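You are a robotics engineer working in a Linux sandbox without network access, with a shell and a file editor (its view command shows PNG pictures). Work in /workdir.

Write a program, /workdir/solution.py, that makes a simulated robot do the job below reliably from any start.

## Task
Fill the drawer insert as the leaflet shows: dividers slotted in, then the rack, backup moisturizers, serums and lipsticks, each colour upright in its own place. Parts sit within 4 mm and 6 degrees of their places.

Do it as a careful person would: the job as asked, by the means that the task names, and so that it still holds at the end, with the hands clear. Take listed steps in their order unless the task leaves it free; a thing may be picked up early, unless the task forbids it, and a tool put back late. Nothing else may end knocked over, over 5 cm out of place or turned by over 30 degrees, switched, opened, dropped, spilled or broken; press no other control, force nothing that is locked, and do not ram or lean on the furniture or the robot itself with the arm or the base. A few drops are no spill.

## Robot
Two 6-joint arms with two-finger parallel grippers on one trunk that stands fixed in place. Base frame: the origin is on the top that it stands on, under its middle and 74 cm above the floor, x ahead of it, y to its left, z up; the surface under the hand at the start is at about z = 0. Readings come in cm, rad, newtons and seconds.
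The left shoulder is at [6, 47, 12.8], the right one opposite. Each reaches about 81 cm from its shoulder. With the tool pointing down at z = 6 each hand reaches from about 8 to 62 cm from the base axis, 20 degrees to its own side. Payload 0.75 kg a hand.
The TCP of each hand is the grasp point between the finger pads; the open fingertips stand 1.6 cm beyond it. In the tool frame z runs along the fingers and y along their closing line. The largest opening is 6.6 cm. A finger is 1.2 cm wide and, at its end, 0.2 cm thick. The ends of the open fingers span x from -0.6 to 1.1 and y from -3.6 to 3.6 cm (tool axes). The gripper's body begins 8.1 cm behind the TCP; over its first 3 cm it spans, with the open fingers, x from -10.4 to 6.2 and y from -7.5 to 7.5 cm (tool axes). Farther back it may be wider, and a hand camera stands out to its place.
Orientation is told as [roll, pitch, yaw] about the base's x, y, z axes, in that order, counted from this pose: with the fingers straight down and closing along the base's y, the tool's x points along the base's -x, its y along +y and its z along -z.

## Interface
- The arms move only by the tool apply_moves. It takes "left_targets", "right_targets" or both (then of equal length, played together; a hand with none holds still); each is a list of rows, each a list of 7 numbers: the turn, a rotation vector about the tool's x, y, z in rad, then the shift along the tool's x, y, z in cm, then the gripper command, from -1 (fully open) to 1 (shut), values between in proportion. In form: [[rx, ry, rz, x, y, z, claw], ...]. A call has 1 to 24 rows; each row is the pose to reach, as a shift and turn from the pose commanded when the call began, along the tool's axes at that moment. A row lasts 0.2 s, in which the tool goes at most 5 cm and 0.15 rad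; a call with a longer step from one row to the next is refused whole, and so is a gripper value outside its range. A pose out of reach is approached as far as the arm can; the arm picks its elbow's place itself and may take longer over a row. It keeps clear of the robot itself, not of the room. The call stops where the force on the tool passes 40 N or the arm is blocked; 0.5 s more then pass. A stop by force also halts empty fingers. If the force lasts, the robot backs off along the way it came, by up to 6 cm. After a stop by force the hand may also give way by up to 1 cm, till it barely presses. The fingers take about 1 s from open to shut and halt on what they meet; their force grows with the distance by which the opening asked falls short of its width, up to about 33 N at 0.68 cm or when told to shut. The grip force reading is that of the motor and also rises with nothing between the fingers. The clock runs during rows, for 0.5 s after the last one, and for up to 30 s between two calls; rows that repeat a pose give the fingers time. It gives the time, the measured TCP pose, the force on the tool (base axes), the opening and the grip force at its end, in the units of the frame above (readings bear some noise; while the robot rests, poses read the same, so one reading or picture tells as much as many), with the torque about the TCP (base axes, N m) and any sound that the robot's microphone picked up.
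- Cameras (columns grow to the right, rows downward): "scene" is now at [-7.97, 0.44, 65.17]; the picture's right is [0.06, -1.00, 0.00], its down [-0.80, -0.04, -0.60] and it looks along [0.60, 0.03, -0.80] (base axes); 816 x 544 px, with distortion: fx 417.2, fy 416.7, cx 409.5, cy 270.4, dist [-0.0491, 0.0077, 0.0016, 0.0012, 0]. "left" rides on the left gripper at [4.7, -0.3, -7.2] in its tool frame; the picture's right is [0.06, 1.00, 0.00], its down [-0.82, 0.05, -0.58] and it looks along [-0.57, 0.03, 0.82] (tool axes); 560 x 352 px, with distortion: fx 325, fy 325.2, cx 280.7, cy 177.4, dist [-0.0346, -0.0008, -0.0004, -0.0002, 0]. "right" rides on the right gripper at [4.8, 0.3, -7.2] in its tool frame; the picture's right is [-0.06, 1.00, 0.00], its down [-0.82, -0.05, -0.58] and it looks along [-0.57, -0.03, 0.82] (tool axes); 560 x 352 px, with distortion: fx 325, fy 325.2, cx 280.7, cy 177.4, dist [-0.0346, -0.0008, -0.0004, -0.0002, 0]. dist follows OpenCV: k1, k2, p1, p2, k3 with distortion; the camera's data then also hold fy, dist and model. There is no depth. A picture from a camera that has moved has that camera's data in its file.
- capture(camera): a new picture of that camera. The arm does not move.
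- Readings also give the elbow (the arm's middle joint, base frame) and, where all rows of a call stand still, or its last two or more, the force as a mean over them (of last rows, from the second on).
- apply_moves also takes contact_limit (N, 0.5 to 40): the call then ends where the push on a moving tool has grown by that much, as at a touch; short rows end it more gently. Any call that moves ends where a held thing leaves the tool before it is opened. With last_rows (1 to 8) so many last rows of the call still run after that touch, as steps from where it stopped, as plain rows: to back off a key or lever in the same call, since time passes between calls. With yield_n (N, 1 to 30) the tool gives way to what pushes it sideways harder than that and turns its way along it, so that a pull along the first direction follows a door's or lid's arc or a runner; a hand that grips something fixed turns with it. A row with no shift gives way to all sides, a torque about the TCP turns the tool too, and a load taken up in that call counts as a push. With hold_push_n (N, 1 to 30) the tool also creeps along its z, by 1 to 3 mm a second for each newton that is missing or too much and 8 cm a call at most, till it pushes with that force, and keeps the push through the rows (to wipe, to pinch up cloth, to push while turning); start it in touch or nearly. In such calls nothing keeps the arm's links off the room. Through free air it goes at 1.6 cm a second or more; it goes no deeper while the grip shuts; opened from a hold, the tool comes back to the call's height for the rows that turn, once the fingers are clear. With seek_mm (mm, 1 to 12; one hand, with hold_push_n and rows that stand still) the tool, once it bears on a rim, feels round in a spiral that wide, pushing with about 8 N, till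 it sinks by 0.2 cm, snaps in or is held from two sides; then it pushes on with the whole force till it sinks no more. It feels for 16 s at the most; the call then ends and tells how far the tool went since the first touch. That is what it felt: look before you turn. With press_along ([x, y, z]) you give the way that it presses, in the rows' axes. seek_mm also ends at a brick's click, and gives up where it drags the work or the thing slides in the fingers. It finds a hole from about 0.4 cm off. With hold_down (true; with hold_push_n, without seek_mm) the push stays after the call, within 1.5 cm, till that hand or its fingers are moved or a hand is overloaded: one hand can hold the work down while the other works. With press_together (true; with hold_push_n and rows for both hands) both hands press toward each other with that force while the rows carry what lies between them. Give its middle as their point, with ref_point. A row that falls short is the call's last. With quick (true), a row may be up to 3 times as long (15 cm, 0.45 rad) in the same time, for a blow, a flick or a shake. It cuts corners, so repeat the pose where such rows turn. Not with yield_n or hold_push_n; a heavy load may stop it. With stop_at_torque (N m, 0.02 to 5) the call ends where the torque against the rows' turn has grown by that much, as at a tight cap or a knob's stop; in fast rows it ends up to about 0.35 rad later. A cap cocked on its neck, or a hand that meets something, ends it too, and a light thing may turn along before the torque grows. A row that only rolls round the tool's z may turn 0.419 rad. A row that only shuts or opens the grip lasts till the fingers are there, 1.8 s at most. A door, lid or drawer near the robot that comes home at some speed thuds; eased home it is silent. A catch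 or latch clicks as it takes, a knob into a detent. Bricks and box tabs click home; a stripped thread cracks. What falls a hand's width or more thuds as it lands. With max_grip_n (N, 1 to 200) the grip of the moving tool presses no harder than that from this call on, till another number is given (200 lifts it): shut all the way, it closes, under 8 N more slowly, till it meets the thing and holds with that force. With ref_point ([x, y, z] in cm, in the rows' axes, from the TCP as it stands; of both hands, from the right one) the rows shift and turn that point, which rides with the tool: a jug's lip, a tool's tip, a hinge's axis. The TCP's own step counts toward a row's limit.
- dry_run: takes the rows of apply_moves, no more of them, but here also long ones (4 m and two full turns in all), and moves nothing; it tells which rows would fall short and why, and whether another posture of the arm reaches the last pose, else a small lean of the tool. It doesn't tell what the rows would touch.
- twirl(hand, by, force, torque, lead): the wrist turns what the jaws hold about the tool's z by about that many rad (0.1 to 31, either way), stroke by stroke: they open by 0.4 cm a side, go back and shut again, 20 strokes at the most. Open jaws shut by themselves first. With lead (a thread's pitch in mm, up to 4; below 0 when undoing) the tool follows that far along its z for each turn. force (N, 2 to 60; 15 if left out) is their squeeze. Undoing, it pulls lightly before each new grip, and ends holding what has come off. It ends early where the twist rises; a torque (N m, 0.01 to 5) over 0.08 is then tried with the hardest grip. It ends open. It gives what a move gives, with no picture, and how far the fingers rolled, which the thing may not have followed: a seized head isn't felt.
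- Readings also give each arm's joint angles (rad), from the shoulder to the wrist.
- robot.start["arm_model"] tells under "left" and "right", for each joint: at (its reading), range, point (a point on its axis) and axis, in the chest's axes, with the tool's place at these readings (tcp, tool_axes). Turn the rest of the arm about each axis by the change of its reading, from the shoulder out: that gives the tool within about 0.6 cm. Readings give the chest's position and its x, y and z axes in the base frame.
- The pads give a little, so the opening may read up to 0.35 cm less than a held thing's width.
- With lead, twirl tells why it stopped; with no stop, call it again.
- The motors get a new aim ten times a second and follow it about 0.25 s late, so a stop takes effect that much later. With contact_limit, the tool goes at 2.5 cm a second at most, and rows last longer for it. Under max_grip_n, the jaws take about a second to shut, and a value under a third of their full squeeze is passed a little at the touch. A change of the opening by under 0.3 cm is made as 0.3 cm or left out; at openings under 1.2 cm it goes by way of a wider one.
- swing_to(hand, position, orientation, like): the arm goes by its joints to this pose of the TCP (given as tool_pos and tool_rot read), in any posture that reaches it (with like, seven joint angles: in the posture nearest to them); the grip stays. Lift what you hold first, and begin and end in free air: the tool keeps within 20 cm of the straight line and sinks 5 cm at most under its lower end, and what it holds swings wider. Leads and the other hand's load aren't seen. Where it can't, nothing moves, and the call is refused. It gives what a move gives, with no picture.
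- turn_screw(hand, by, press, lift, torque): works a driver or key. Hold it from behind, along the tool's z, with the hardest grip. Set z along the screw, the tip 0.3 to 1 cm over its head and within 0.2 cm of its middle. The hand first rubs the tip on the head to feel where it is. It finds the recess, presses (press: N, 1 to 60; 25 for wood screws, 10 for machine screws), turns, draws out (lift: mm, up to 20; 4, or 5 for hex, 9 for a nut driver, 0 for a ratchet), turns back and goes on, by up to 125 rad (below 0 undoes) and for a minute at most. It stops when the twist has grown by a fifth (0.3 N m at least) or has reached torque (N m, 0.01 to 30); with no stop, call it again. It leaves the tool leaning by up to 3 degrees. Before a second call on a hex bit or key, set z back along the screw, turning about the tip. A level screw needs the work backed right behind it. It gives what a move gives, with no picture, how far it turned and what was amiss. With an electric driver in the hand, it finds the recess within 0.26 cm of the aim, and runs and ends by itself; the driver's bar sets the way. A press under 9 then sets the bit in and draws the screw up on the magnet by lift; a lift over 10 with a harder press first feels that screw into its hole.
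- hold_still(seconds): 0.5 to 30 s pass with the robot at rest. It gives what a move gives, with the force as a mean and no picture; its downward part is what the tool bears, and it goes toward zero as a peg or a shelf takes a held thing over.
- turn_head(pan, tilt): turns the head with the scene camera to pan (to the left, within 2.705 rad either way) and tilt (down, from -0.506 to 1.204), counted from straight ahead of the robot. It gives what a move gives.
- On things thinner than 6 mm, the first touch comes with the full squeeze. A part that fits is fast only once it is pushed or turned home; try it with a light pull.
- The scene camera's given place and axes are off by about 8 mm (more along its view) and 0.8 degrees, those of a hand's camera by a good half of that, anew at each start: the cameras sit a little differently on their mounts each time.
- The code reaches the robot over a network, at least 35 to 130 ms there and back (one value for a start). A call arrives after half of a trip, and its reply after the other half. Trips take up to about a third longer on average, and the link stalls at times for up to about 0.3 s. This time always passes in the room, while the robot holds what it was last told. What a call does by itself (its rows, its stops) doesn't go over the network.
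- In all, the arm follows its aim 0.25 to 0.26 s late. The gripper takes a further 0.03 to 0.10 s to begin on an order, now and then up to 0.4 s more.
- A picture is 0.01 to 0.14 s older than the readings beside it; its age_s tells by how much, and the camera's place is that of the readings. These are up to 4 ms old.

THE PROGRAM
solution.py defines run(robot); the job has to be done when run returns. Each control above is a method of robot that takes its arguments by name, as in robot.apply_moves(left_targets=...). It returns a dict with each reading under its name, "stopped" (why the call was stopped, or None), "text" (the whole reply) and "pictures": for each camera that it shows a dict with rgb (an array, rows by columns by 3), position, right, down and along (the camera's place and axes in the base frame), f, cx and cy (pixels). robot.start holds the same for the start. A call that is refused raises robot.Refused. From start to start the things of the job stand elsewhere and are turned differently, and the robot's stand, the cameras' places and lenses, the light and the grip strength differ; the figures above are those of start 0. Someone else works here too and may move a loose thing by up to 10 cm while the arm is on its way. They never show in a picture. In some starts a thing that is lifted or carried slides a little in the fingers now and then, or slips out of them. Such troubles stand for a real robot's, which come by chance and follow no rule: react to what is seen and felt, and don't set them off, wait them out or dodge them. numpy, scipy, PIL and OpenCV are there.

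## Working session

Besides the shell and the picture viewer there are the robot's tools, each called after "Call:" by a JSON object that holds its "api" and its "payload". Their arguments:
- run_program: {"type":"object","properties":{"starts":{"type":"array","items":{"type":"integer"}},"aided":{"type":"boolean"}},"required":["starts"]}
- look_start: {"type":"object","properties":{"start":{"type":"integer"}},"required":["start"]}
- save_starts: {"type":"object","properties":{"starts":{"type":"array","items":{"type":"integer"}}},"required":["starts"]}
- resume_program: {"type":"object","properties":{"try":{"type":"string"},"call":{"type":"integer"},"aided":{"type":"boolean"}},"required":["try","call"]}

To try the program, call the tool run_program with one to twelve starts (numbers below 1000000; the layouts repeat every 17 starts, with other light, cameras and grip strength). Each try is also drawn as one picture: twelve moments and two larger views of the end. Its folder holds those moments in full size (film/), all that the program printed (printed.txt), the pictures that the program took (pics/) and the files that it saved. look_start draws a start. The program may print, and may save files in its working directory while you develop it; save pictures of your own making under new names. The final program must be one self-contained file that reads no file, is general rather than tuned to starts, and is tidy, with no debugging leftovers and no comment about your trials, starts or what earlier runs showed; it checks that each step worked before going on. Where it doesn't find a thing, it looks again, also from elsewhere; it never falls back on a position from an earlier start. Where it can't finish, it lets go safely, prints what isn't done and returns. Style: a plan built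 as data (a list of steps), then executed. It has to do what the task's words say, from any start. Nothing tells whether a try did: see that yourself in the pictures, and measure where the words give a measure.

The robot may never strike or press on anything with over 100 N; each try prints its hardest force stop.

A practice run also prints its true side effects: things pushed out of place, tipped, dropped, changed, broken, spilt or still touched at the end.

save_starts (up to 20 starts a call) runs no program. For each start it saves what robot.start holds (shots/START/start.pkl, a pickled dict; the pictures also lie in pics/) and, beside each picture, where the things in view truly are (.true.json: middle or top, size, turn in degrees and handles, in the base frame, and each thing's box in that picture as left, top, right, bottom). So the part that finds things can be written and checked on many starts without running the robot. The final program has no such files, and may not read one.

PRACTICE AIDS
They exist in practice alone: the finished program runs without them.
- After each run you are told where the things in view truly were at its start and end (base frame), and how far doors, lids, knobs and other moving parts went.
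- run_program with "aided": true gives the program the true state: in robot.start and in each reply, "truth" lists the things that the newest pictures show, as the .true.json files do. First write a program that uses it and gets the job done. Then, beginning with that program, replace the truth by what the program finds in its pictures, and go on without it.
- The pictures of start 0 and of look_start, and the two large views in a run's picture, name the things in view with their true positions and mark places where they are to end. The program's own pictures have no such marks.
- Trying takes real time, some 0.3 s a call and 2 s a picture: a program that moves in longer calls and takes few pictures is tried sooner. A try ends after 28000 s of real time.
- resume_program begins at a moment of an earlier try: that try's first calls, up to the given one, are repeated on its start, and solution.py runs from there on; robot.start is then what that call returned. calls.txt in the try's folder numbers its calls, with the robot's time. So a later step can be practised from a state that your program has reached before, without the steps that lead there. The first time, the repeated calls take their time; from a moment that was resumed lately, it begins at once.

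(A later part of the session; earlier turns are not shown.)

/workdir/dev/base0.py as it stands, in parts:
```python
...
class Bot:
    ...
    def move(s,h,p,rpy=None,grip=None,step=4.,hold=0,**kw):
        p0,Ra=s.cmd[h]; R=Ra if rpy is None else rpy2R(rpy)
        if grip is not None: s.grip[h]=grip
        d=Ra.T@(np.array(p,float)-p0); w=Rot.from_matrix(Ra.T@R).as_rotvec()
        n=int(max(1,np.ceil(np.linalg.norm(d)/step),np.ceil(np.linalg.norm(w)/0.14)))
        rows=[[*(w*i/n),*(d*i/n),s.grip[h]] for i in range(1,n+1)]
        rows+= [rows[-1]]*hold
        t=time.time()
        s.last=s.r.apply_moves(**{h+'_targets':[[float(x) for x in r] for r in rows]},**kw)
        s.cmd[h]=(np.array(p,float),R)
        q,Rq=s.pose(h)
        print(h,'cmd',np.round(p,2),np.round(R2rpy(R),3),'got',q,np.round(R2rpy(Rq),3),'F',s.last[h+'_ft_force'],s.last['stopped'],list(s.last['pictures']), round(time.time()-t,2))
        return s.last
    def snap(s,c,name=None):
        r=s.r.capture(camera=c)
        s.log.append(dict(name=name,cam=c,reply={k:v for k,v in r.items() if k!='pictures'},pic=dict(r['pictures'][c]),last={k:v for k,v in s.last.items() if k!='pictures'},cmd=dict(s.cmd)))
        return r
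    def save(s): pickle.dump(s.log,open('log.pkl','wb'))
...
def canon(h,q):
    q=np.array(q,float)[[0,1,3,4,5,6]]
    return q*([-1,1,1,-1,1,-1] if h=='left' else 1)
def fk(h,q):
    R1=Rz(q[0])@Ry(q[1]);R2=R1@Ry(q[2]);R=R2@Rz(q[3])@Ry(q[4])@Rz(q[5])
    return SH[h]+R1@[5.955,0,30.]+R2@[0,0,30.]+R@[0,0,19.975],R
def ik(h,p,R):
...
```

```bash
cd /workdir; ls -d runs/*; ls -la --time-style=full-iso runs/00[4-9]*/printed.txt; head -c 1500 runs/004*/printed.txt
```

```text
runs/002_start11
runs/003_start2
runs/004_start1
runs/004_start3
runs/004_start5
-rw-r--r-- 1 agent agent 8770 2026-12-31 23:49:56.953497914 +0000 runs/004_start1/printed.txt
-rw-r--r-- 1 agent agent 8752 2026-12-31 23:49:54.363515091 +0000 runs/004_start3/printed.txt
-rw-r--r-- 1 agent agent 8737 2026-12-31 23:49:56.734818228 +0000 runs/004_start5/printed.txt
==> runs/004_start1/printed.txt <==
{'stopped': None, 'text': 'left hand would fall short: row 2 (row 2: joint 5 at its end (1 is at the shoulder); short by 49.5 cm and 0.0 rad; no clear posture reaches the last pose from here)', 'left hand would fall short': 'row 2 (row 2: joint 5 at its end (1 is at the shoulder); short by 49.5 cm and 0.0 rad; no clear posture reaches the last pose from here)', 'pictures': {}}
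right cmd [ 25 -40  32] [0. 0. 0.] got [ 25.1  -40.02  31.94] [ 0.014 -0.004 -0.002] F [5.5, 1.8, 6.4] None [] 2.27
left cmd [25 42 32] [0. 0. 0.] got [25.34 42.12 31.98] [-0.009  0.     0.   ] F [6.2, -1.3, 5.5] None [] 1.78
left cmd [20 18 26] [0. 0. 0.] got [19.7  18.26 26.06] [ 0.002  0.003 -0.002] F [-3.5, 8.1, -5.4] None [] 1.78
left cmd [ 4 20 14] [0. 0. 0.] got [ 4.13 19.87 14.01] [-0.003 -0.007  0.   ] F [1.2, -3.0, 3.8] None [] 1.6
left cmd [ 4 20 14] [0. 0. 0.] got [ 4.13 19.93 13.92] [-0.003 -0.007  0.   ] F [0.3, -4.0, 3.6] None [] 1.49
left cmd [ 4 20 14] [0. 0. 0.] got [ 4.14 19.95 13.91] [-0.002 -0.007  0.   ] F [0.0, -1.0, -0.3] None [] 1.74
left cmd [ 4 20 14] [0. 0. 0.] got [ 4.14 19.96 13.9 ] [-0.002 -0.009  0.   ] F [-0.2, -1.0, -0.7] None [] 1.65
left cmd [ 4 20 14] [0. 0. 0.] got [ 4.14 19.98 13.89] [-0.002 -0.009  0.   ] F [-0.5, -0.5, -0.6] None [] 1.73
left cmd [ 4 20 14] [0. 0. 0.] got [ 4.12 19.98 13.89] [ 0.    -0.009  0.002] F [0.8, 3.3, -0.5] None [] 1.95
left cmd [20 18 26] [0. 0. 0.] got [19.79 18.35 25.98] [ 0.    -0.009  0.002] F [-3.8, 6.7, -5.4] None [] 1.56
left cmd
==> runs/004_start3/printed.txt <==
{'stopped': None, 'text': 'left hand would fall short: row 2 (row 2: joint 5 at its end (1 is at the shoulder); short by 46.9 cm and 0.0 rad; no clear posture reaches the last pose from here)', 'left hand would fall short': 'row 2 (row 2: joint 5 at its end (1 is at the shoulder); short by 46.9 cm and 0.0 rad; no clear posture reaches the last pose from here)', 'pictures': {}}
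right cmd [ 25 -40  32] [0. 0. 0.] got [ 24.97 -40.27  32.13] [ 0.016 -0.008 -0.005] F [6.9, 1.0, 5.9] None [] 2.18
left cmd [25 42 32] [0. 0. 0.] got [25.14 41.98 32.14] [-0.004 -0.005  0.003] F [5.2, -1.8, 5.4] None [] 1.61
left cmd [20 18 26] [0. 0. 0.] got [19.66 18.35 25.83] [ 0.009 -0.002  0.   ] F [-2.9, 6.8, -3.6] None [] 1.85
left cmd [ 4 20 14] [0. 0. 0.] got [ 4.16 20.12 14.08] [ 0.003 -0.011  0.002] F [-0.3, -5.6, 2.8] None [] 1.59
left cmd [ 4 20 14] [0. 0. 0.] got [ 4.17 20.16 13.96] [ 0.003 -0.012  0.002] F [-0.6, -6.5, 2.4] None [] 1.46
left cmd [ 4 20 14] [0. 0. 0.] got [ 4.16 20.18 13.9 ] [ 0.003 -0.012  0.002] F [-0.9, -5.8, 1.5] None [] 1.7
left cmd [ 4 20 14] [0. 0. 0.] got [ 4.16 20.2  13.88] [ 0.003 -0.012  0.002] F [-0.5, -6.7, 0.9] None [] 1.77
left cmd [ 4 20 14] [0. 0. 0.] got [ 4.16 20.22 13.87] [ 0.003 -0.012  0.002] F [0.7, -7.7, 2.4] None [] 1.64
left cmd [ 4 20 14] [0. 0. 0.] got [ 4.16 20.24 13.86] [ 0.003 -0.012  0.002] F [-0.6, -7.1, 1.8] None [] 2.2
left cmd [20 18 26] [0. 0. 0.] got [19.74 18.46 25.83] [ 0.    -0.009  0.003] F [-4.0, 7.3, -5.8] None [] 1.58
left cmd 
==> runs/004_start5/printed.txt <==
{'stopped': None, 'text': 'left hand would fall short: row 2 (row 2: joint 5 at its end (1 is at the shoulder); short by 46.9 cm and 0.0 rad; no clear posture reaches the last pose from here)', 'left hand would fall short': 'row 2 (row 2: joint 5 at its end (1 is at the shoulder); short by 46.9 cm and 0.0 rad; no clear posture reaches the last pose from here)', 'pictures': {}}
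right cmd [ 25 -40  32] [0. 0. 0.] got [ 25.17 -40.11  32.15] [ 0.009 -0.007 -0.004] F [6.4, 1.8, 4.3] None [] 2.04
left cmd [25 42 32] [0. 0. 0.] got [24.9  42.07 31.98] [-0.007 -0.009  0.004] F [6.8, -1.3, 6.4] None [] 1.55
left cmd [20 18 26] [0. 0. 0.] got [19.51 18.23 26.07] [ 0.009 -0.002 -0.002] F [-4.2, 8.9, -5.4] None [] 1.7
left cmd [ 4 20 14] [0. 0. 0.] got [ 4.18 19.84 13.92] [ 0.007 -0.012  0.   ] F [-0.7, -9.9, 2.3] None [] 1.46
left cmd [ 4 20 14] [0. 0. 0.] got [ 4.2  19.84 13.86] [ 0.007 -0.014 -0.   ] F [0.3, -8.2, 2.7] None [] 1.4
left cmd [ 4 20 14] [0. 0. 0.] got [ 4.16 19.86 13.85] [ 0.007 -0.014  0.002] F [0.5, -5.9, 1.5] None [] 1.72
left cmd [ 4 20 14] [0. 0. 0.] got [ 4.18 19.88 13.83] [ 0.007 -0.016  0.   ] F [-0.5, -6.5, 2.6] None [] 1.79
left cmd [ 4 20 14] [0. 0. 0.] got [ 4.19 19.89 13.82] [ 0.007 -0.016  0.   ] F [-0.1, -2.1, 0.1] None [] 1.55
left cmd [ 4 20 14] [0. 0. 0.] got [ 4.18 19.89 13.83] [ 0.007 -0.017  0.002] F [-0.7, -2.3, -1.6] None [] 2.13
left cmd [20 18 26] [0. 0. 0.] got [19.97 17.98 25.85] [ 0.004 -0.014  0.003] F [-4.1, 9.7, -7.6] None [] 1.73
left cmd 
```

```bash
cd /workdir
python3 - <<'EOF'
import pickle,numpy as np,sys
sys.path.insert(0,'dev')
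from base0 import *
np.set_printoptions(precision=4,suppress=True,linewidth=170)
try:
    import matplotlib; matplotlib.use('Agg'); import matplotlib.pyplot as plt; print('mpl ok')
except Exception as e: print(e)
def jac(h,q):
    p,R=fk(h,q);J=np.zeros((6,6))
    for i in range(6):
        d=np.zeros(6);d[i]=1e-5;p2,R2=fk(h,q+d);J[:3,i]=(p2-p)/1e-5/100;J[3:,i]=Rot.from_matrix(R2@R.T).as_rotvec()/1e-5
    return J
fig,ax=plt.subplots(4,6,figsize=(20,12))
for s,c in zip((1,3,5),'rgb'):
    hist=pickle.load(open(f'runs/004_start{s}/hist.pkl','rb'))
    for k,h in enumerate(('left','right')):
        prev=None;E=[];D=[];T=[]
        for hh,cmd,r in hist:
            if hh!=h: continue
            qc=ik(h,*cmd);q=canon(h,r[h+'_joint angles'])
            if prev is not None and np.abs(qc-prev).max()>0:
                E.append(q-qc);D.append(qc-prev);T.append(jac(h,q).T@np.r_[r[h+'_ft_force'],r[h+'_moment']])
            prev=qc
        E,D,T=map(np.array,(E,D,T))
        for j in range(6):
            ax[k,j].plot(D[:,j],E[:,j],c+'.');ax[k+2,j].plot(E[:,j],T[:,j],c+'.');ax[k,j].grid(True);ax[k+2,j].grid(True)
plt.tight_layout();plt.savefig('v/a.png',dpi=80)
log=pickle.load(open('runs/004_start1/log.pkl','rb'))
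ims=[e['pic']['rgb'][::-1,::-1,::-1] for e in log if e['name']=='finger']
print([(e['last'][e['cam']+'_finger_gap'],e['last'][e['cam']+'_grip_force']) for e in log if e['name']=='finger'])
cv2.imwrite('v/b.png',np.vstack([np.hstack([ims[i] for i in(0,2,3)]),np.hstack([ims[i] for i in(5,6,8)])]))
EOF
```

```text
No module named 'matplotlib'Traceback (most recent call last):
  File "<stdin>", line 13, in <module>
NameError: name 'plt' is not defined
```

View /workdir/v/a.png

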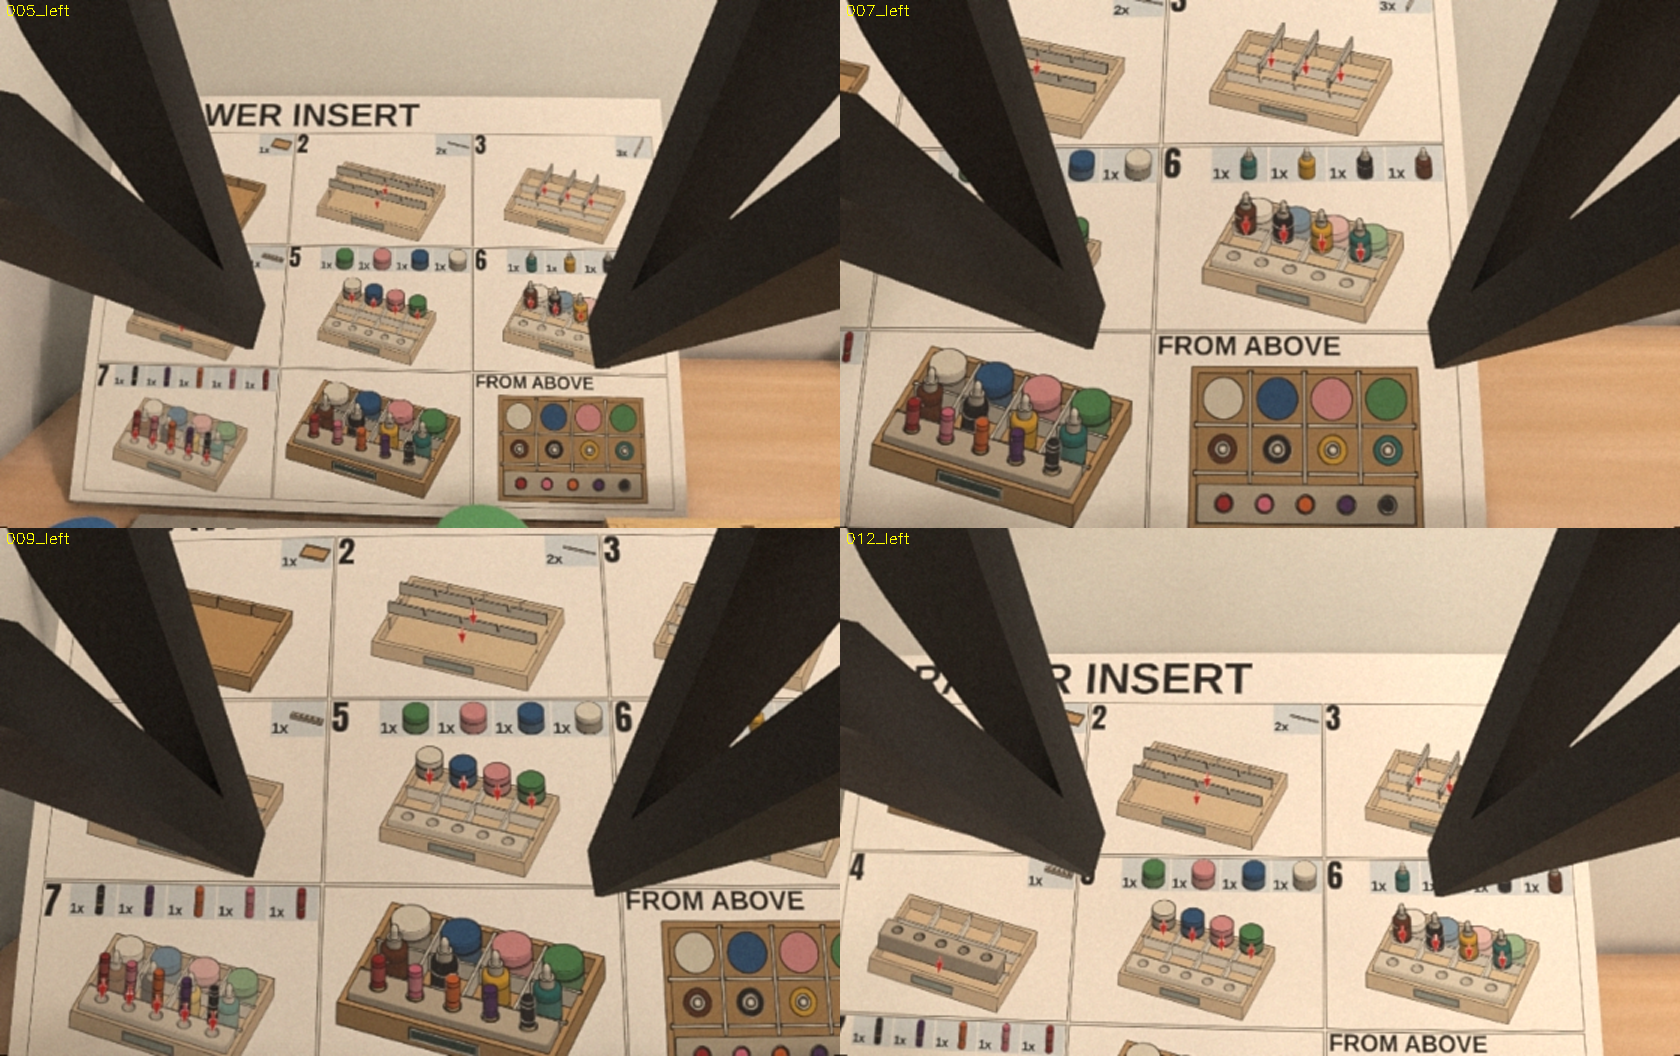

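View /workdir/v/b.png

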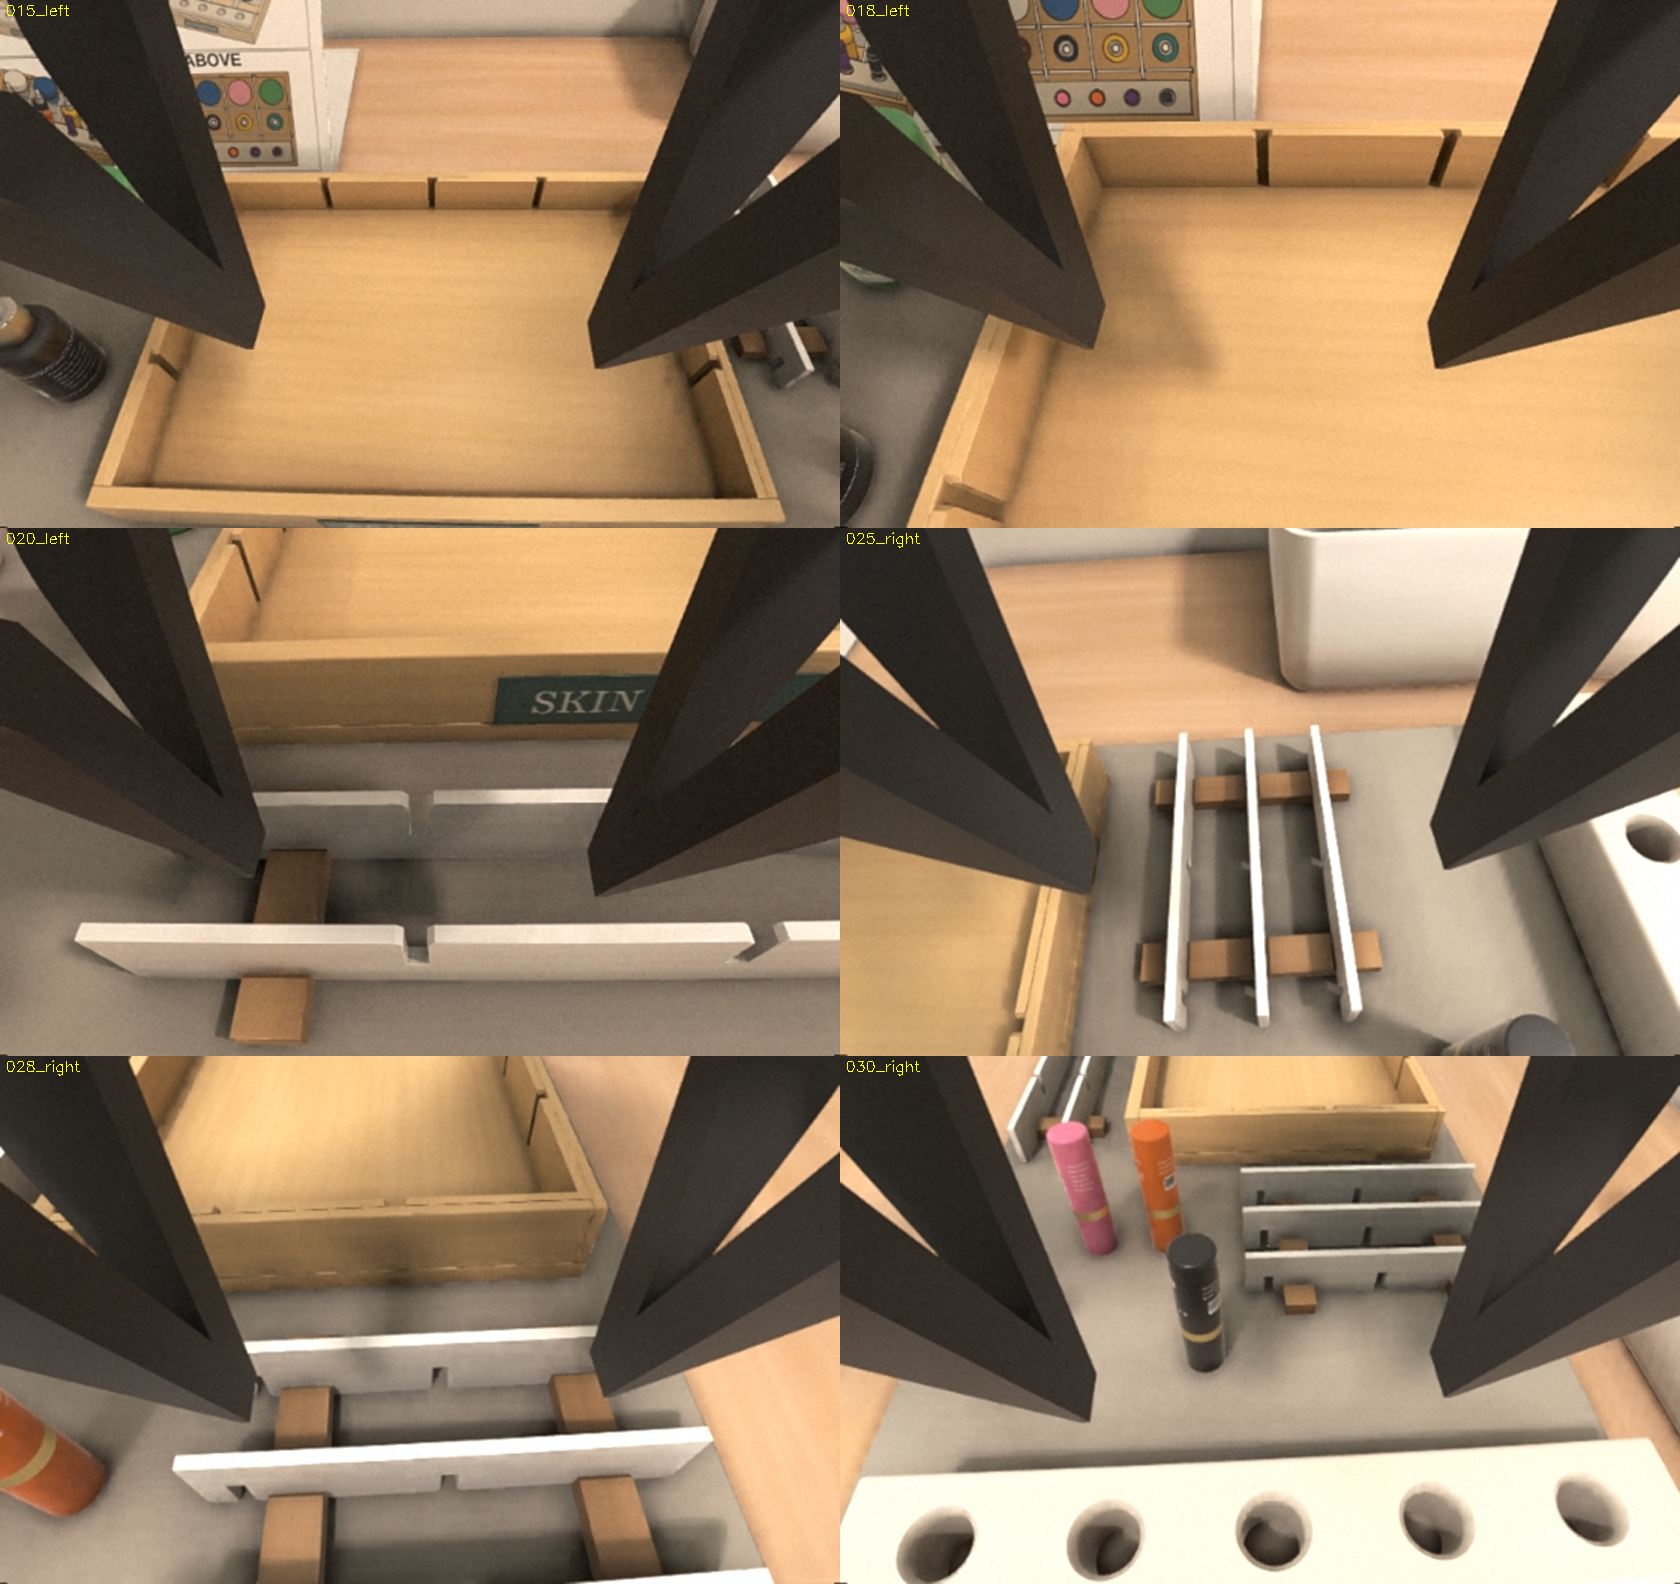

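```bash
cd /workdir; cat > dev/plot.py <<'EOF'
import cv2,numpy as np
COL=[(0,0,220),(0,150,0),(220,0,0),(0,150,200),(180,0,180),(160,160,0),(0,0,0),(120,120,120)]
def panel(series,title='',W=270,H=220,line=False):
    im=np.full((H,W,3),255,np.uint8)
    X=np.concatenate([np.ravel(s[0]) for s in series]);Y=np.concatenate([np.ravel(s[1]) for s in series])
    x0,x1,y0,y1=X.min(),X.max()+1e-9,Y.min(),Y.max()+1e-9
    f=lambda x,y:(int(8+(x-x0)/(x1-x0)*(W-16)),int(H-16-(y-y0)/(y1-y0)*(H-34)))
    cv2.line(im,f(x0,0),f(x1,0),(200,200,200));cv2.line(im,f(0,y0),f(0,y1),(200,200,200))
    for k,(x,y) in enumerate(series):
        P=[f(a,b) for a,b in zip(x,y)]
        for p in P: cv2.circle(im,p,2 if not line else 1,COL[k%8],-1)
        if line: cv2.polylines(im,[np.array(P)],False,COL[k%8])
    cv2.putText(im,f'{title} y[{y0:.3g},{y1:.3g}]',(3,12),0,.4,(0,0,0));cv2.putText(im,f'x[{x0:.3g},{x1:.3g}]',(3,H-3),0,.4,(0,0,0))
    cv2.rectangle(im,(0,0),(W-1,H-1),(0,0,0));return im
def grid(ps,cols,out):
    ps=list(ps)
    while len(ps)%cols: ps.append(ps[0]*0)
    cv2.imwrite(out,np.vstack([np.hstack(ps[i:i+cols]) for i in range(0,len(ps),cols)]))
EOF
cat >> dev/base0.py <<'EOF'
def jac(h,q):
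    p,R=fk(h,q);J=np.zeros((6,6))
    for i in range(6):
        d=np.zeros(6);d[i]=1e-5;p2,R2=fk(h,q+d);J[:3,i]=(p2-p)/1e-5/100;J[3:,i]=Rot.from_matrix(R2@R.T).as_rotvec()/1e-5
    return J
EOF
python3 - <<'EOF'
import pickle,numpy as np,sys
sys.path.insert(0,'dev')
from base0 import *; from plot import *
A=[[] for _ in range(6)];B=[[] for _ in range(6)]
for s in (1,3,5):
    hist=pickle.load(open(f'runs/004_start{s}/hist.pkl','rb'))
    for k,h in enumerate(('left','right')):
        prev=None;E=[];D=[];T=[]
        for hh,cmd,r in hist:
            if hh!=h: continue
            qc=ik(h,*cmd);q=canon(h,r[h+'_joint angles'])
            if prev is not None and np.abs(qc-prev).max()>0:
                E.append(q-qc);D.append(qc-prev);T.append(jac(h,q).T@np.r_[r[h+'_ft_force'],r[h+'_moment']])
            prev=qc
        E,D,T=map(np.array,(E,D,T))
        for j in range(6): A[j].append((D[:,j],E[:,j]));B[j].append((E[:,j],T[:,j]))
grid([panel(A[j],f'err{j} vs step') for j in range(6)]+[panel(B[j],f'tau{j} vs err') for j in range(6)],6,'v/a.png')
log=pickle.load(open('runs/004_start1/log.pkl','rb'))
ims=[e['pic']['rgb'][::-1,::-1,::-1] for e in log if e['name']=='finger']
print([(e['last'][e['cam']+'_finger_gap'],e['last'][e['cam']+'_grip_force']) for e in log if e['name']=='finger'])
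cv2.imwrite('v/b.png',np.vstack([np.hstack([ims[i] for i in(0,2,3)]),np.hstack([ims[i] for i in(5,6,8)])]))
EOF
```

```text
[(6.6, 0.1), (4.3, 0.1), (2.3, 0.0), (0.6, 0.0), (6.55, 0.0), (6.6, 0.1), (4.3, 0.0), (2.3, 0.0), (0.6, 0.0), (6.6, 0.0)]
```

View /workdir/v/a.png

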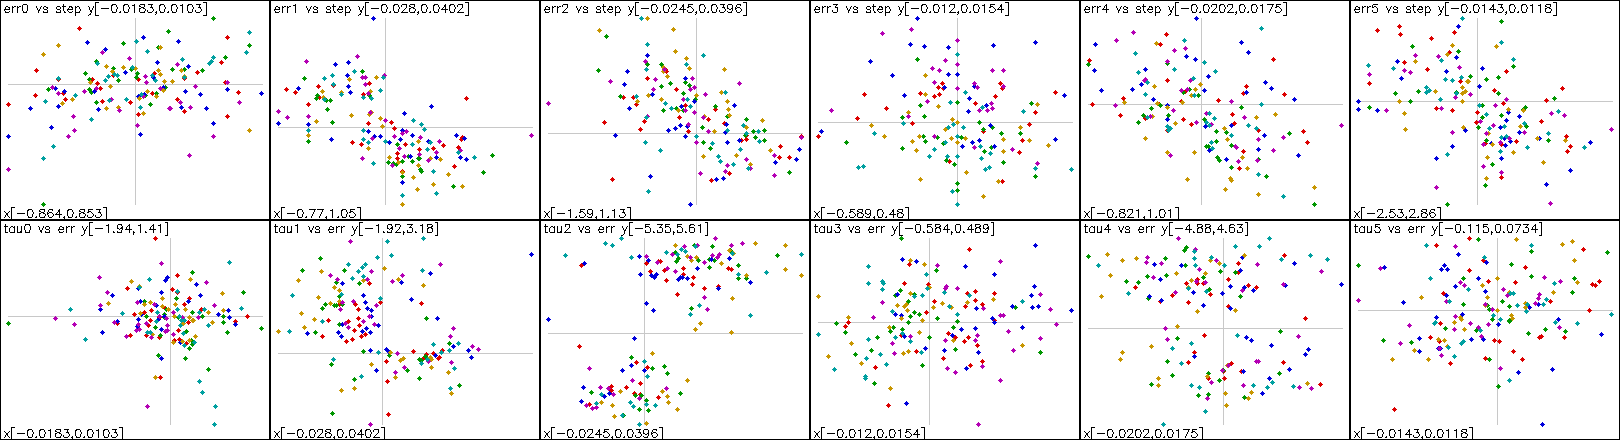

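View /workdir/v/b.png

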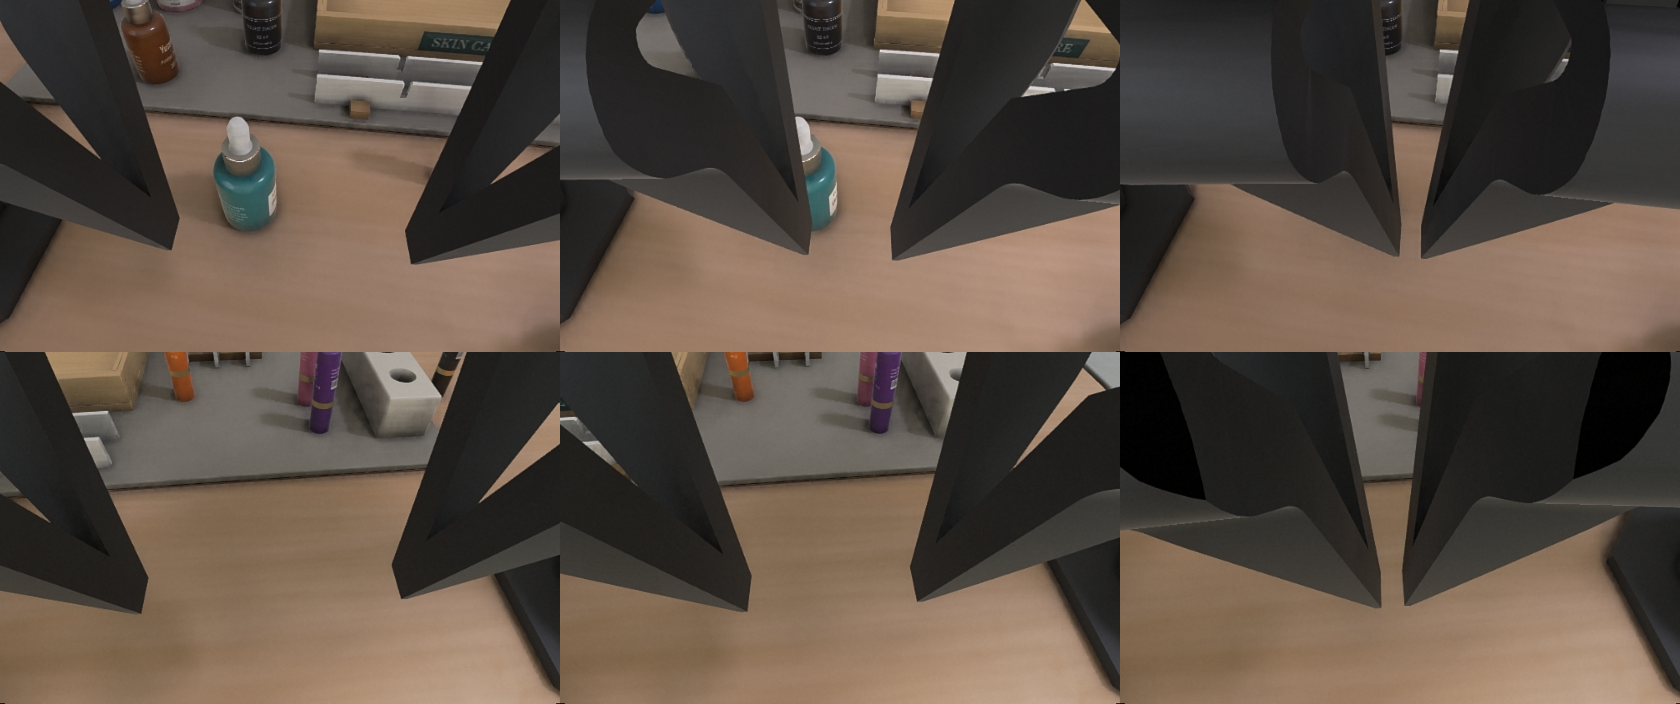

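```bash
cd /workdir
sed -i 's/^        print(h,.cmd.*$/        pass/' dev/base0.py
cat dev/base0.py > solution.py; cat >> solution.py <<'EOF'
def run(robot):
    b=Bot(robot)
    hist=[]
    def keep(h,tag): hist.append((h,b.cmd[h],{k:v for k,v in b.last.items() if k not in('pictures','text','truth')},tag))
    def mv(h,*a,tag='',**k): b.move(h,*a,**k); keep(h,tag)
    def still(h,t,tag=''): b.last=robot.hold_still(seconds=t); keep(h,tag)
    mv('right',[25,-40,32],[0,0,0]); mv('left',[25,42,32],[0,0,0]); b.snap('scene')
    if robot.start['left_tool_pos'][0]>31 and robot.start['left_tool_pos'][0]<32:
        mv('right',[20,-20,36],[0,0,0])
        for yaw in(0,1.57):
            mv('right',[24,-6,30],[0,-.0,yaw]); b.snap('scene','grip')
        mv('right',[25,-20,30],[0,0,0]); mv('right',[25,-20,30],[0,0,1.57])
        mv('left',[25,15,25],[0,-.5,-1.57]); mv('left',[25,6,30],[0,-.9,-1.57])
        for g in(-1,.8):
            for yaw in (1.57,0.8,0,-1.0):
                mv('right',[25,-20,30],[0,0,yaw],grip=g,hold=4); b.snap('left','grip')
        mv('right',[25,-20,30],[0,0,0],grip=-1)
        mv('left',[25,20,25],[0,0,0]); mv('right',[25,-40,32],[0,0,0])
        for p,r in(([45,12,7.5],[0,0,0]),([47.5,12,7.5],[0,0,0]),([46,12,9],[0,-.4,0]),([36,12,9],[0,0,0]),([36,16,7.5],[0,0,1.2]),([42.5,19,7.5],[0,0,0]),([25,12,6.5],[0,0,0]),([21,12,6.5],[0,0,0])):
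            mv('left',p,r); b.snap('left','close')
        mv('left',[22,12,20]); mv('left',[25,42,32],[0,0,0])
        mv('right',[36,-34,20],[0,0,0])
        for p,r in(([36,-34.6,8.5],[0,0,0]),([42,-34.6,8.5],[0,0,0]),([43,-32,9],[0,0,1.57]),([44,-24,8],[0,-.3,1.57])):
            mv('right',p,r); b.snap('right','close')
        mv('right',[40,-24,20])
    else:
        h='left'; r=[0,-.25,-1.57]
        mv(h,[34,20,25],[0,-.25,-.8]); p=np.array([38,12,16.]); mv(h,p,r,tag='arrive')
        for i in range(4): still(h,.5,'still')
        for i in range(3): still(h,3,'still')
        b.snap(h,'step')
        for ax in range(3):
            for sg in(1,-1,-1,1):
                for i in range(4):
                    p=p+np.eye(3)[ax]*sg*.2; mv(h,p,r,tag=f'ax{ax}'); b.snap(h,'step')
        for ax in range(3):
            for sg in(1,-1,-1,1):
                for i in range(3):
                    r=np.array(r)+np.eye(3)[ax]*sg*.012; mv(h,p,r,tag=f'rot{ax}'); b.snap(h,'step')
    b.save(); pickle.dump(hist,open('hist.pkl','wb'))
EOF
python3 -c "
import pickle
for s in range(17): print(s,pickle.load(open(f'shots/{s}/start.pkl','rb'))['left_tool_pos'],end='; ')"
```

```text
0 [35.4, 36.4, 27.77]; 1 [30.42, 17.9, 27.23]; 2 [31.48, 27.58, 27.49]; 3 [33.59, 24.8, 26.21]; 4 [36.85, 19.47, 22.36]; 5 [34.1, 24.15, 25.47]; 6 [33.67, 29.38, 26.44]; 7 [30.96, 28.13, 27.14]; 8 [33.16, 25.5, 28.37]; 9 [27.46, 22.36, 31.54]; 10 [32.82, 25.88, 25.59]; 11 [28.22, 21.33, 32.17]; 12 [28.38, 21.11, 32.12]; 13 [27.57, 22.22, 29.83]; 14 [35.4, 22.11, 22.48]; 15 [36.37, 20.5, 22.52]; 16 [28.44, 21.05, 29.33]; 
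```

Call:
{"api": "run_program", "payload": {"starts": [2,1,3]}}

```text
start 2: the program ran to its end; ended at 79 s after 59 calls; force stops 0; side effects: none; picture: runs/005_start2/film.png
truly, at the start (base frame, cm): drawer insert middle [39.0, 5.2, 2.8], turned -90.0 degrees; long divider middle [24.5, 5.2, 2.3], turned -90.0 degrees; long divider middle [21.1, 5.2, 2.3], turned -90.0 degrees; short divider middle [43.0, -14.2, 2.3], turned 0.0 degrees; short divider middle [43.0, -17.7, 2.3], turned 0.0 degrees; short divider middle [43.0, -21.2, 2.3], turned 0.0 degrees; backup moisturizer middle [22.7, 48.4, 3.3], turned 40.0 degrees; backup moisturizer middle [44.4, 48.2, 3.3], turned 39.0 degrees; backup moisturizer middle [40.7, 37.5, 3.3], turned 136.0 degrees; backup moisturizer middle [46.3, 27.3, 3.3], turned -63.0 degrees; face serum middle [29.5, 40.4, 5.4], turned -72.0 degrees; face serum middle [36.2, 26.0, 5.4], turned 116.0 degrees; face serum middle [35.0, 48.3, 5.4], turned -111.0 degrees; face serum middle [19.5, 39.3, 5.4], turned 33.0 degrees; lipstick rack middle [36.4, -34.6, 3.0], turned 0.0 degrees; lipstick middle [24.3, -26.3, 4.6], turned -51.0 degrees
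truly, at the end (base frame, cm): drawer insert middle [36.4, 4.6, 2.8], turned -90.0 degrees; long divider middle [24.2, 5.2, 2.3], turned -90.0 degrees; long divider middle [20.8, 5.2, 2.3], turned -90.0 degrees; short divider middle [42.7, -14.2, 2.3], turned 0.0 degrees; short divider middle [42.8, -17.7, 2.3], turned 0.0 degrees; short divider middle [42.8, -21.2, 2.3], turned 0.0 degrees; backup moisturizer middle [22.3, 48.5, 3.3], turned 41.0 degrees; backup moisturizer middle [44.0, 48.2, 3.3], turned 39.0 degrees; backup moisturizer middle [40.4, 37.6, 3.3], turned 136.0 degrees; backup moisturizer middle [46.0, 27.3, 3.3], turned -63.0 degrees; face serum middle [29.2, 40.4, 5.4], turned -72.0 degrees; face serum middle [35.8, 26.1, 5.4], turned 116.0 degrees; face serum middle [34.6, 48.4, 5.4], turned -111.0 degrees; face serum middle [19.2, 39.4, 5.4], turned 33.0 degrees; lipstick rack middle [36.2, -34.5, 3.0], turned 0.0 degrees; lipstick middle [24.1, -26.3, 4.6], turned -51.0 degrees

start 1: the program ran to its end; ended at 105 s after 181 calls; force stops 0; side effects: none; picture: runs/005_start1/film.png
truly, at the start (base frame, cm): drawer insert middle [39.7, 5.4, 2.8], turned -90.0 degrees; long divider middle [25.2, 5.4, 2.3], turned -90.0 degrees; long divider middle [21.8, 5.4, 2.3], turned -90.0 degrees; short divider middle [43.6, -14.1, 2.3], turned 0.0 degrees; short divider middle [43.6, -17.6, 2.3], turned 0.0 degrees; short divider middle [43.6, -21.1, 2.3], turned 0.0 degrees; backup moisturizer middle [37.9, 27.6, 3.3], turned -117.0 degrees; backup moisturizer middle [36.6, 46.6, 3.3], turned 123.0 degrees; backup moisturizer middle [37.7, 36.8, 3.3], turned -81.0 degrees; backup moisturizer middle [47.1, 27.4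, 3.3], turned -63.0 degrees; face serum middle [24.1, 34.6, 5.4], turned -1.0 degrees; face serum middle [29.5, 25.4, 5.4], turned -83.0 degrees; face serum middle [46.4, 47.0, 5.4], turned -145.0 degrees; face serum middle [11.0, 23.6, 4.5], turned 17.0 degrees; lipstick rack middle [36.9, -34.4, 3.0], turned 0.0 degrees; lipstick middle [15.2, 9.5, 3.7], turned 80.0 degrees
truly, at the end (base frame, cm): drawer insert middle [39.7, 5.4, 2.8], turned -90.0 degrees; long divider middle [25.2, 5.4, 2.3], turned -90.0 degrees; long divider middle [21.8, 5.4, 2.3], turned -90.0 degrees; short divider middle [43.6, -14.1, 2.3], turned 0.0 degrees; short divider middle [43.6, -17.6, 2.3], turned 0.0 degrees; short divider middle [43.6, -21.1, 2.3], turned 0.0 degrees; backup moisturizer middle [37.9, 27.6, 3.3], turned -117.0 degrees; backup moisturizer middle [36.6, 46.6, 3.3], turned 123.0 degrees; backup moisturizer middle [37.7, 36.8, 3.3], turned -81.0 degrees; backup moisturizer middle [47.1, 27.4, 3.3], turned -63.0 degrees; face serum middle [24.1, 34.6, 5.4], turned -1.0 degrees; face serum middle [29.5, 25.4, 5.4], turned -83.0 degrees; face serum middle [46.4, 47.0, 5.4], turned -145.0 degrees; face serum middle [11.0, 23.6, 4.5], turned 17.0 degrees; lipstick rack middle [36.9, -34.4, 3.0], turned 0.0 degrees; lipstick middle [15.2, 9.5, 3.7], turned 80.0 degrees

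start 3: the program ran to its end; ended at 94 s after 181 calls; force stops 0; side effects: none; picture: runs/005_start3/film.png
truly, at the start (base frame, cm): drawer insert middle [39.7, 5.4, 2.8], turned -90.0 degrees; long divider middle [25.2, 5.4, 2.3], turned -90.0 degrees; long divider middle [21.8, 5.4, 2.3], turned -90.0 degrees; short divider middle [43.6, -14.1, 2.3], turned 0.0 degrees; short divider middle [43.6, -17.6, 2.3], turned 0.0 degrees; short divider middle [43.6, -21.1, 2.3], turned 0.0 degrees; backup moisturizer middle [23.6, 47.8, 3.3], turned 9.0 degrees; backup moisturizer middle [37.7, 30.5, 3.3], turned 9.0 degrees; backup moisturizer middle [42.1, 47.6, 3.3], turned -87.0 degrees; backup moisturizer middle [41.1, 38.0, 3.3], turned -92.0 degrees; face serum middle [13.5, 26.3, 1.8], turned -91.0 degrees; face serum middle [44.3, 25.8, 5.4], turned 167.0 degrees; face serum middle [31.6, 44.8, 5.4], turned -118.0 degrees; face serum middle [15.7, 18.8, 4.5], turned 167.0 degrees; lipstick rack middle [28.6, -36.0, 3.0], turned -6.0 degrees; lipstick middle [25.5, -21.5, 4.6], turned -10.0 degrees
truly, at the end (base frame, cm): drawer insert middle [39.7, 5.4, 2.8], turned -90.0 degrees; long divider middle [25.2, 5.4, 2.3], turned -90.0 degrees; long divider middle [21.8, 5.4, 2.3], turned -90.0 degrees; short divider middle [43.6, -14.1, 2.3], turned 0.0 degrees; short divider middle [43.6, -17.6, 2.3], turned 0.0 degrees; short divider middle [43.6, -21.1, 2.3], turned 0.0 degrees; backup moisturizer middle [23.6, 47.8, 3.3], turned 9.0 degrees; backup moisturizer middle [37.7, 30.5, 3.3], turned 9.0 degrees; backup moisturizer middle [42.1, 47.6, 3.3], turned -87.0 degrees; backup moisturizer middle [41.1, 38.0, 3.3],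 turned -92.0 degrees; face serum middle [13.5, 26.3, 1.8], turned -91.0 degrees; face serum middle [44.3, 25.8, 5.4], turned 167.0 degrees; face serum middle [31.6, 44.8, 5.4], turned -118.0 degrees; face serum middle [15.7, 18.8, 4.5], turned 167.0 degrees; lipstick rack middle [28.6, -36.0, 3.0], turned -6.0 degrees; lipstick middle [25.5, -21.5, 4.6], turned -10.0 degrees
```

```bash
cd /workdir; python3 - <<'EOF'
import pickle,cv2,numpy as np
log=pickle.load(open('runs/005_start2/log.pkl','rb'))
ims=[e['pic']['rgb'][::-1,::-1,::-1] for e in log if e['name']=='close']
print([e['last'][e['cam']+'_tool_pos'] for e in log if e['name']=='close'])
cv2.imwrite('v/a.png',np.vstack([np.hstack(ims[i:i+3]) for i in(0,3,6,9)]))
ims=[e['pic']['rgb'][::-1,::-1,::-1] for e in log if e['name']=='grip' and e['cam']=='left']
sc=[cv2.resize(e['pic']['rgb'][20:255,300:673,::-1],(560,352)) for e in log if e['name']=='grip' and e['cam']=='scene']
ims=[ims[i] for i in (0,2,3,4)]+sc
cv2.imwrite('v/b.png',np.vstack([np.hstack(ims[i:i+3]) for i in(0,3)]))
EOF
```

```text
[[44.77, 12.03, 7.47], [47.36, 12.02, 7.33], [45.98, 11.91, 7.83], [36.19, 11.74, 8.14], [35.98, 16.0, 6.88], [42.44, 18.96, 7.64], [27.69, 13.27, 6.01], [21.17, 12.25, 5.89], [36.17, -34.11, 9.12], [41.68, -34.09, 8.29], [42.64, -31.93, 8.86], [43.72, -24.25, 7.88]]
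```

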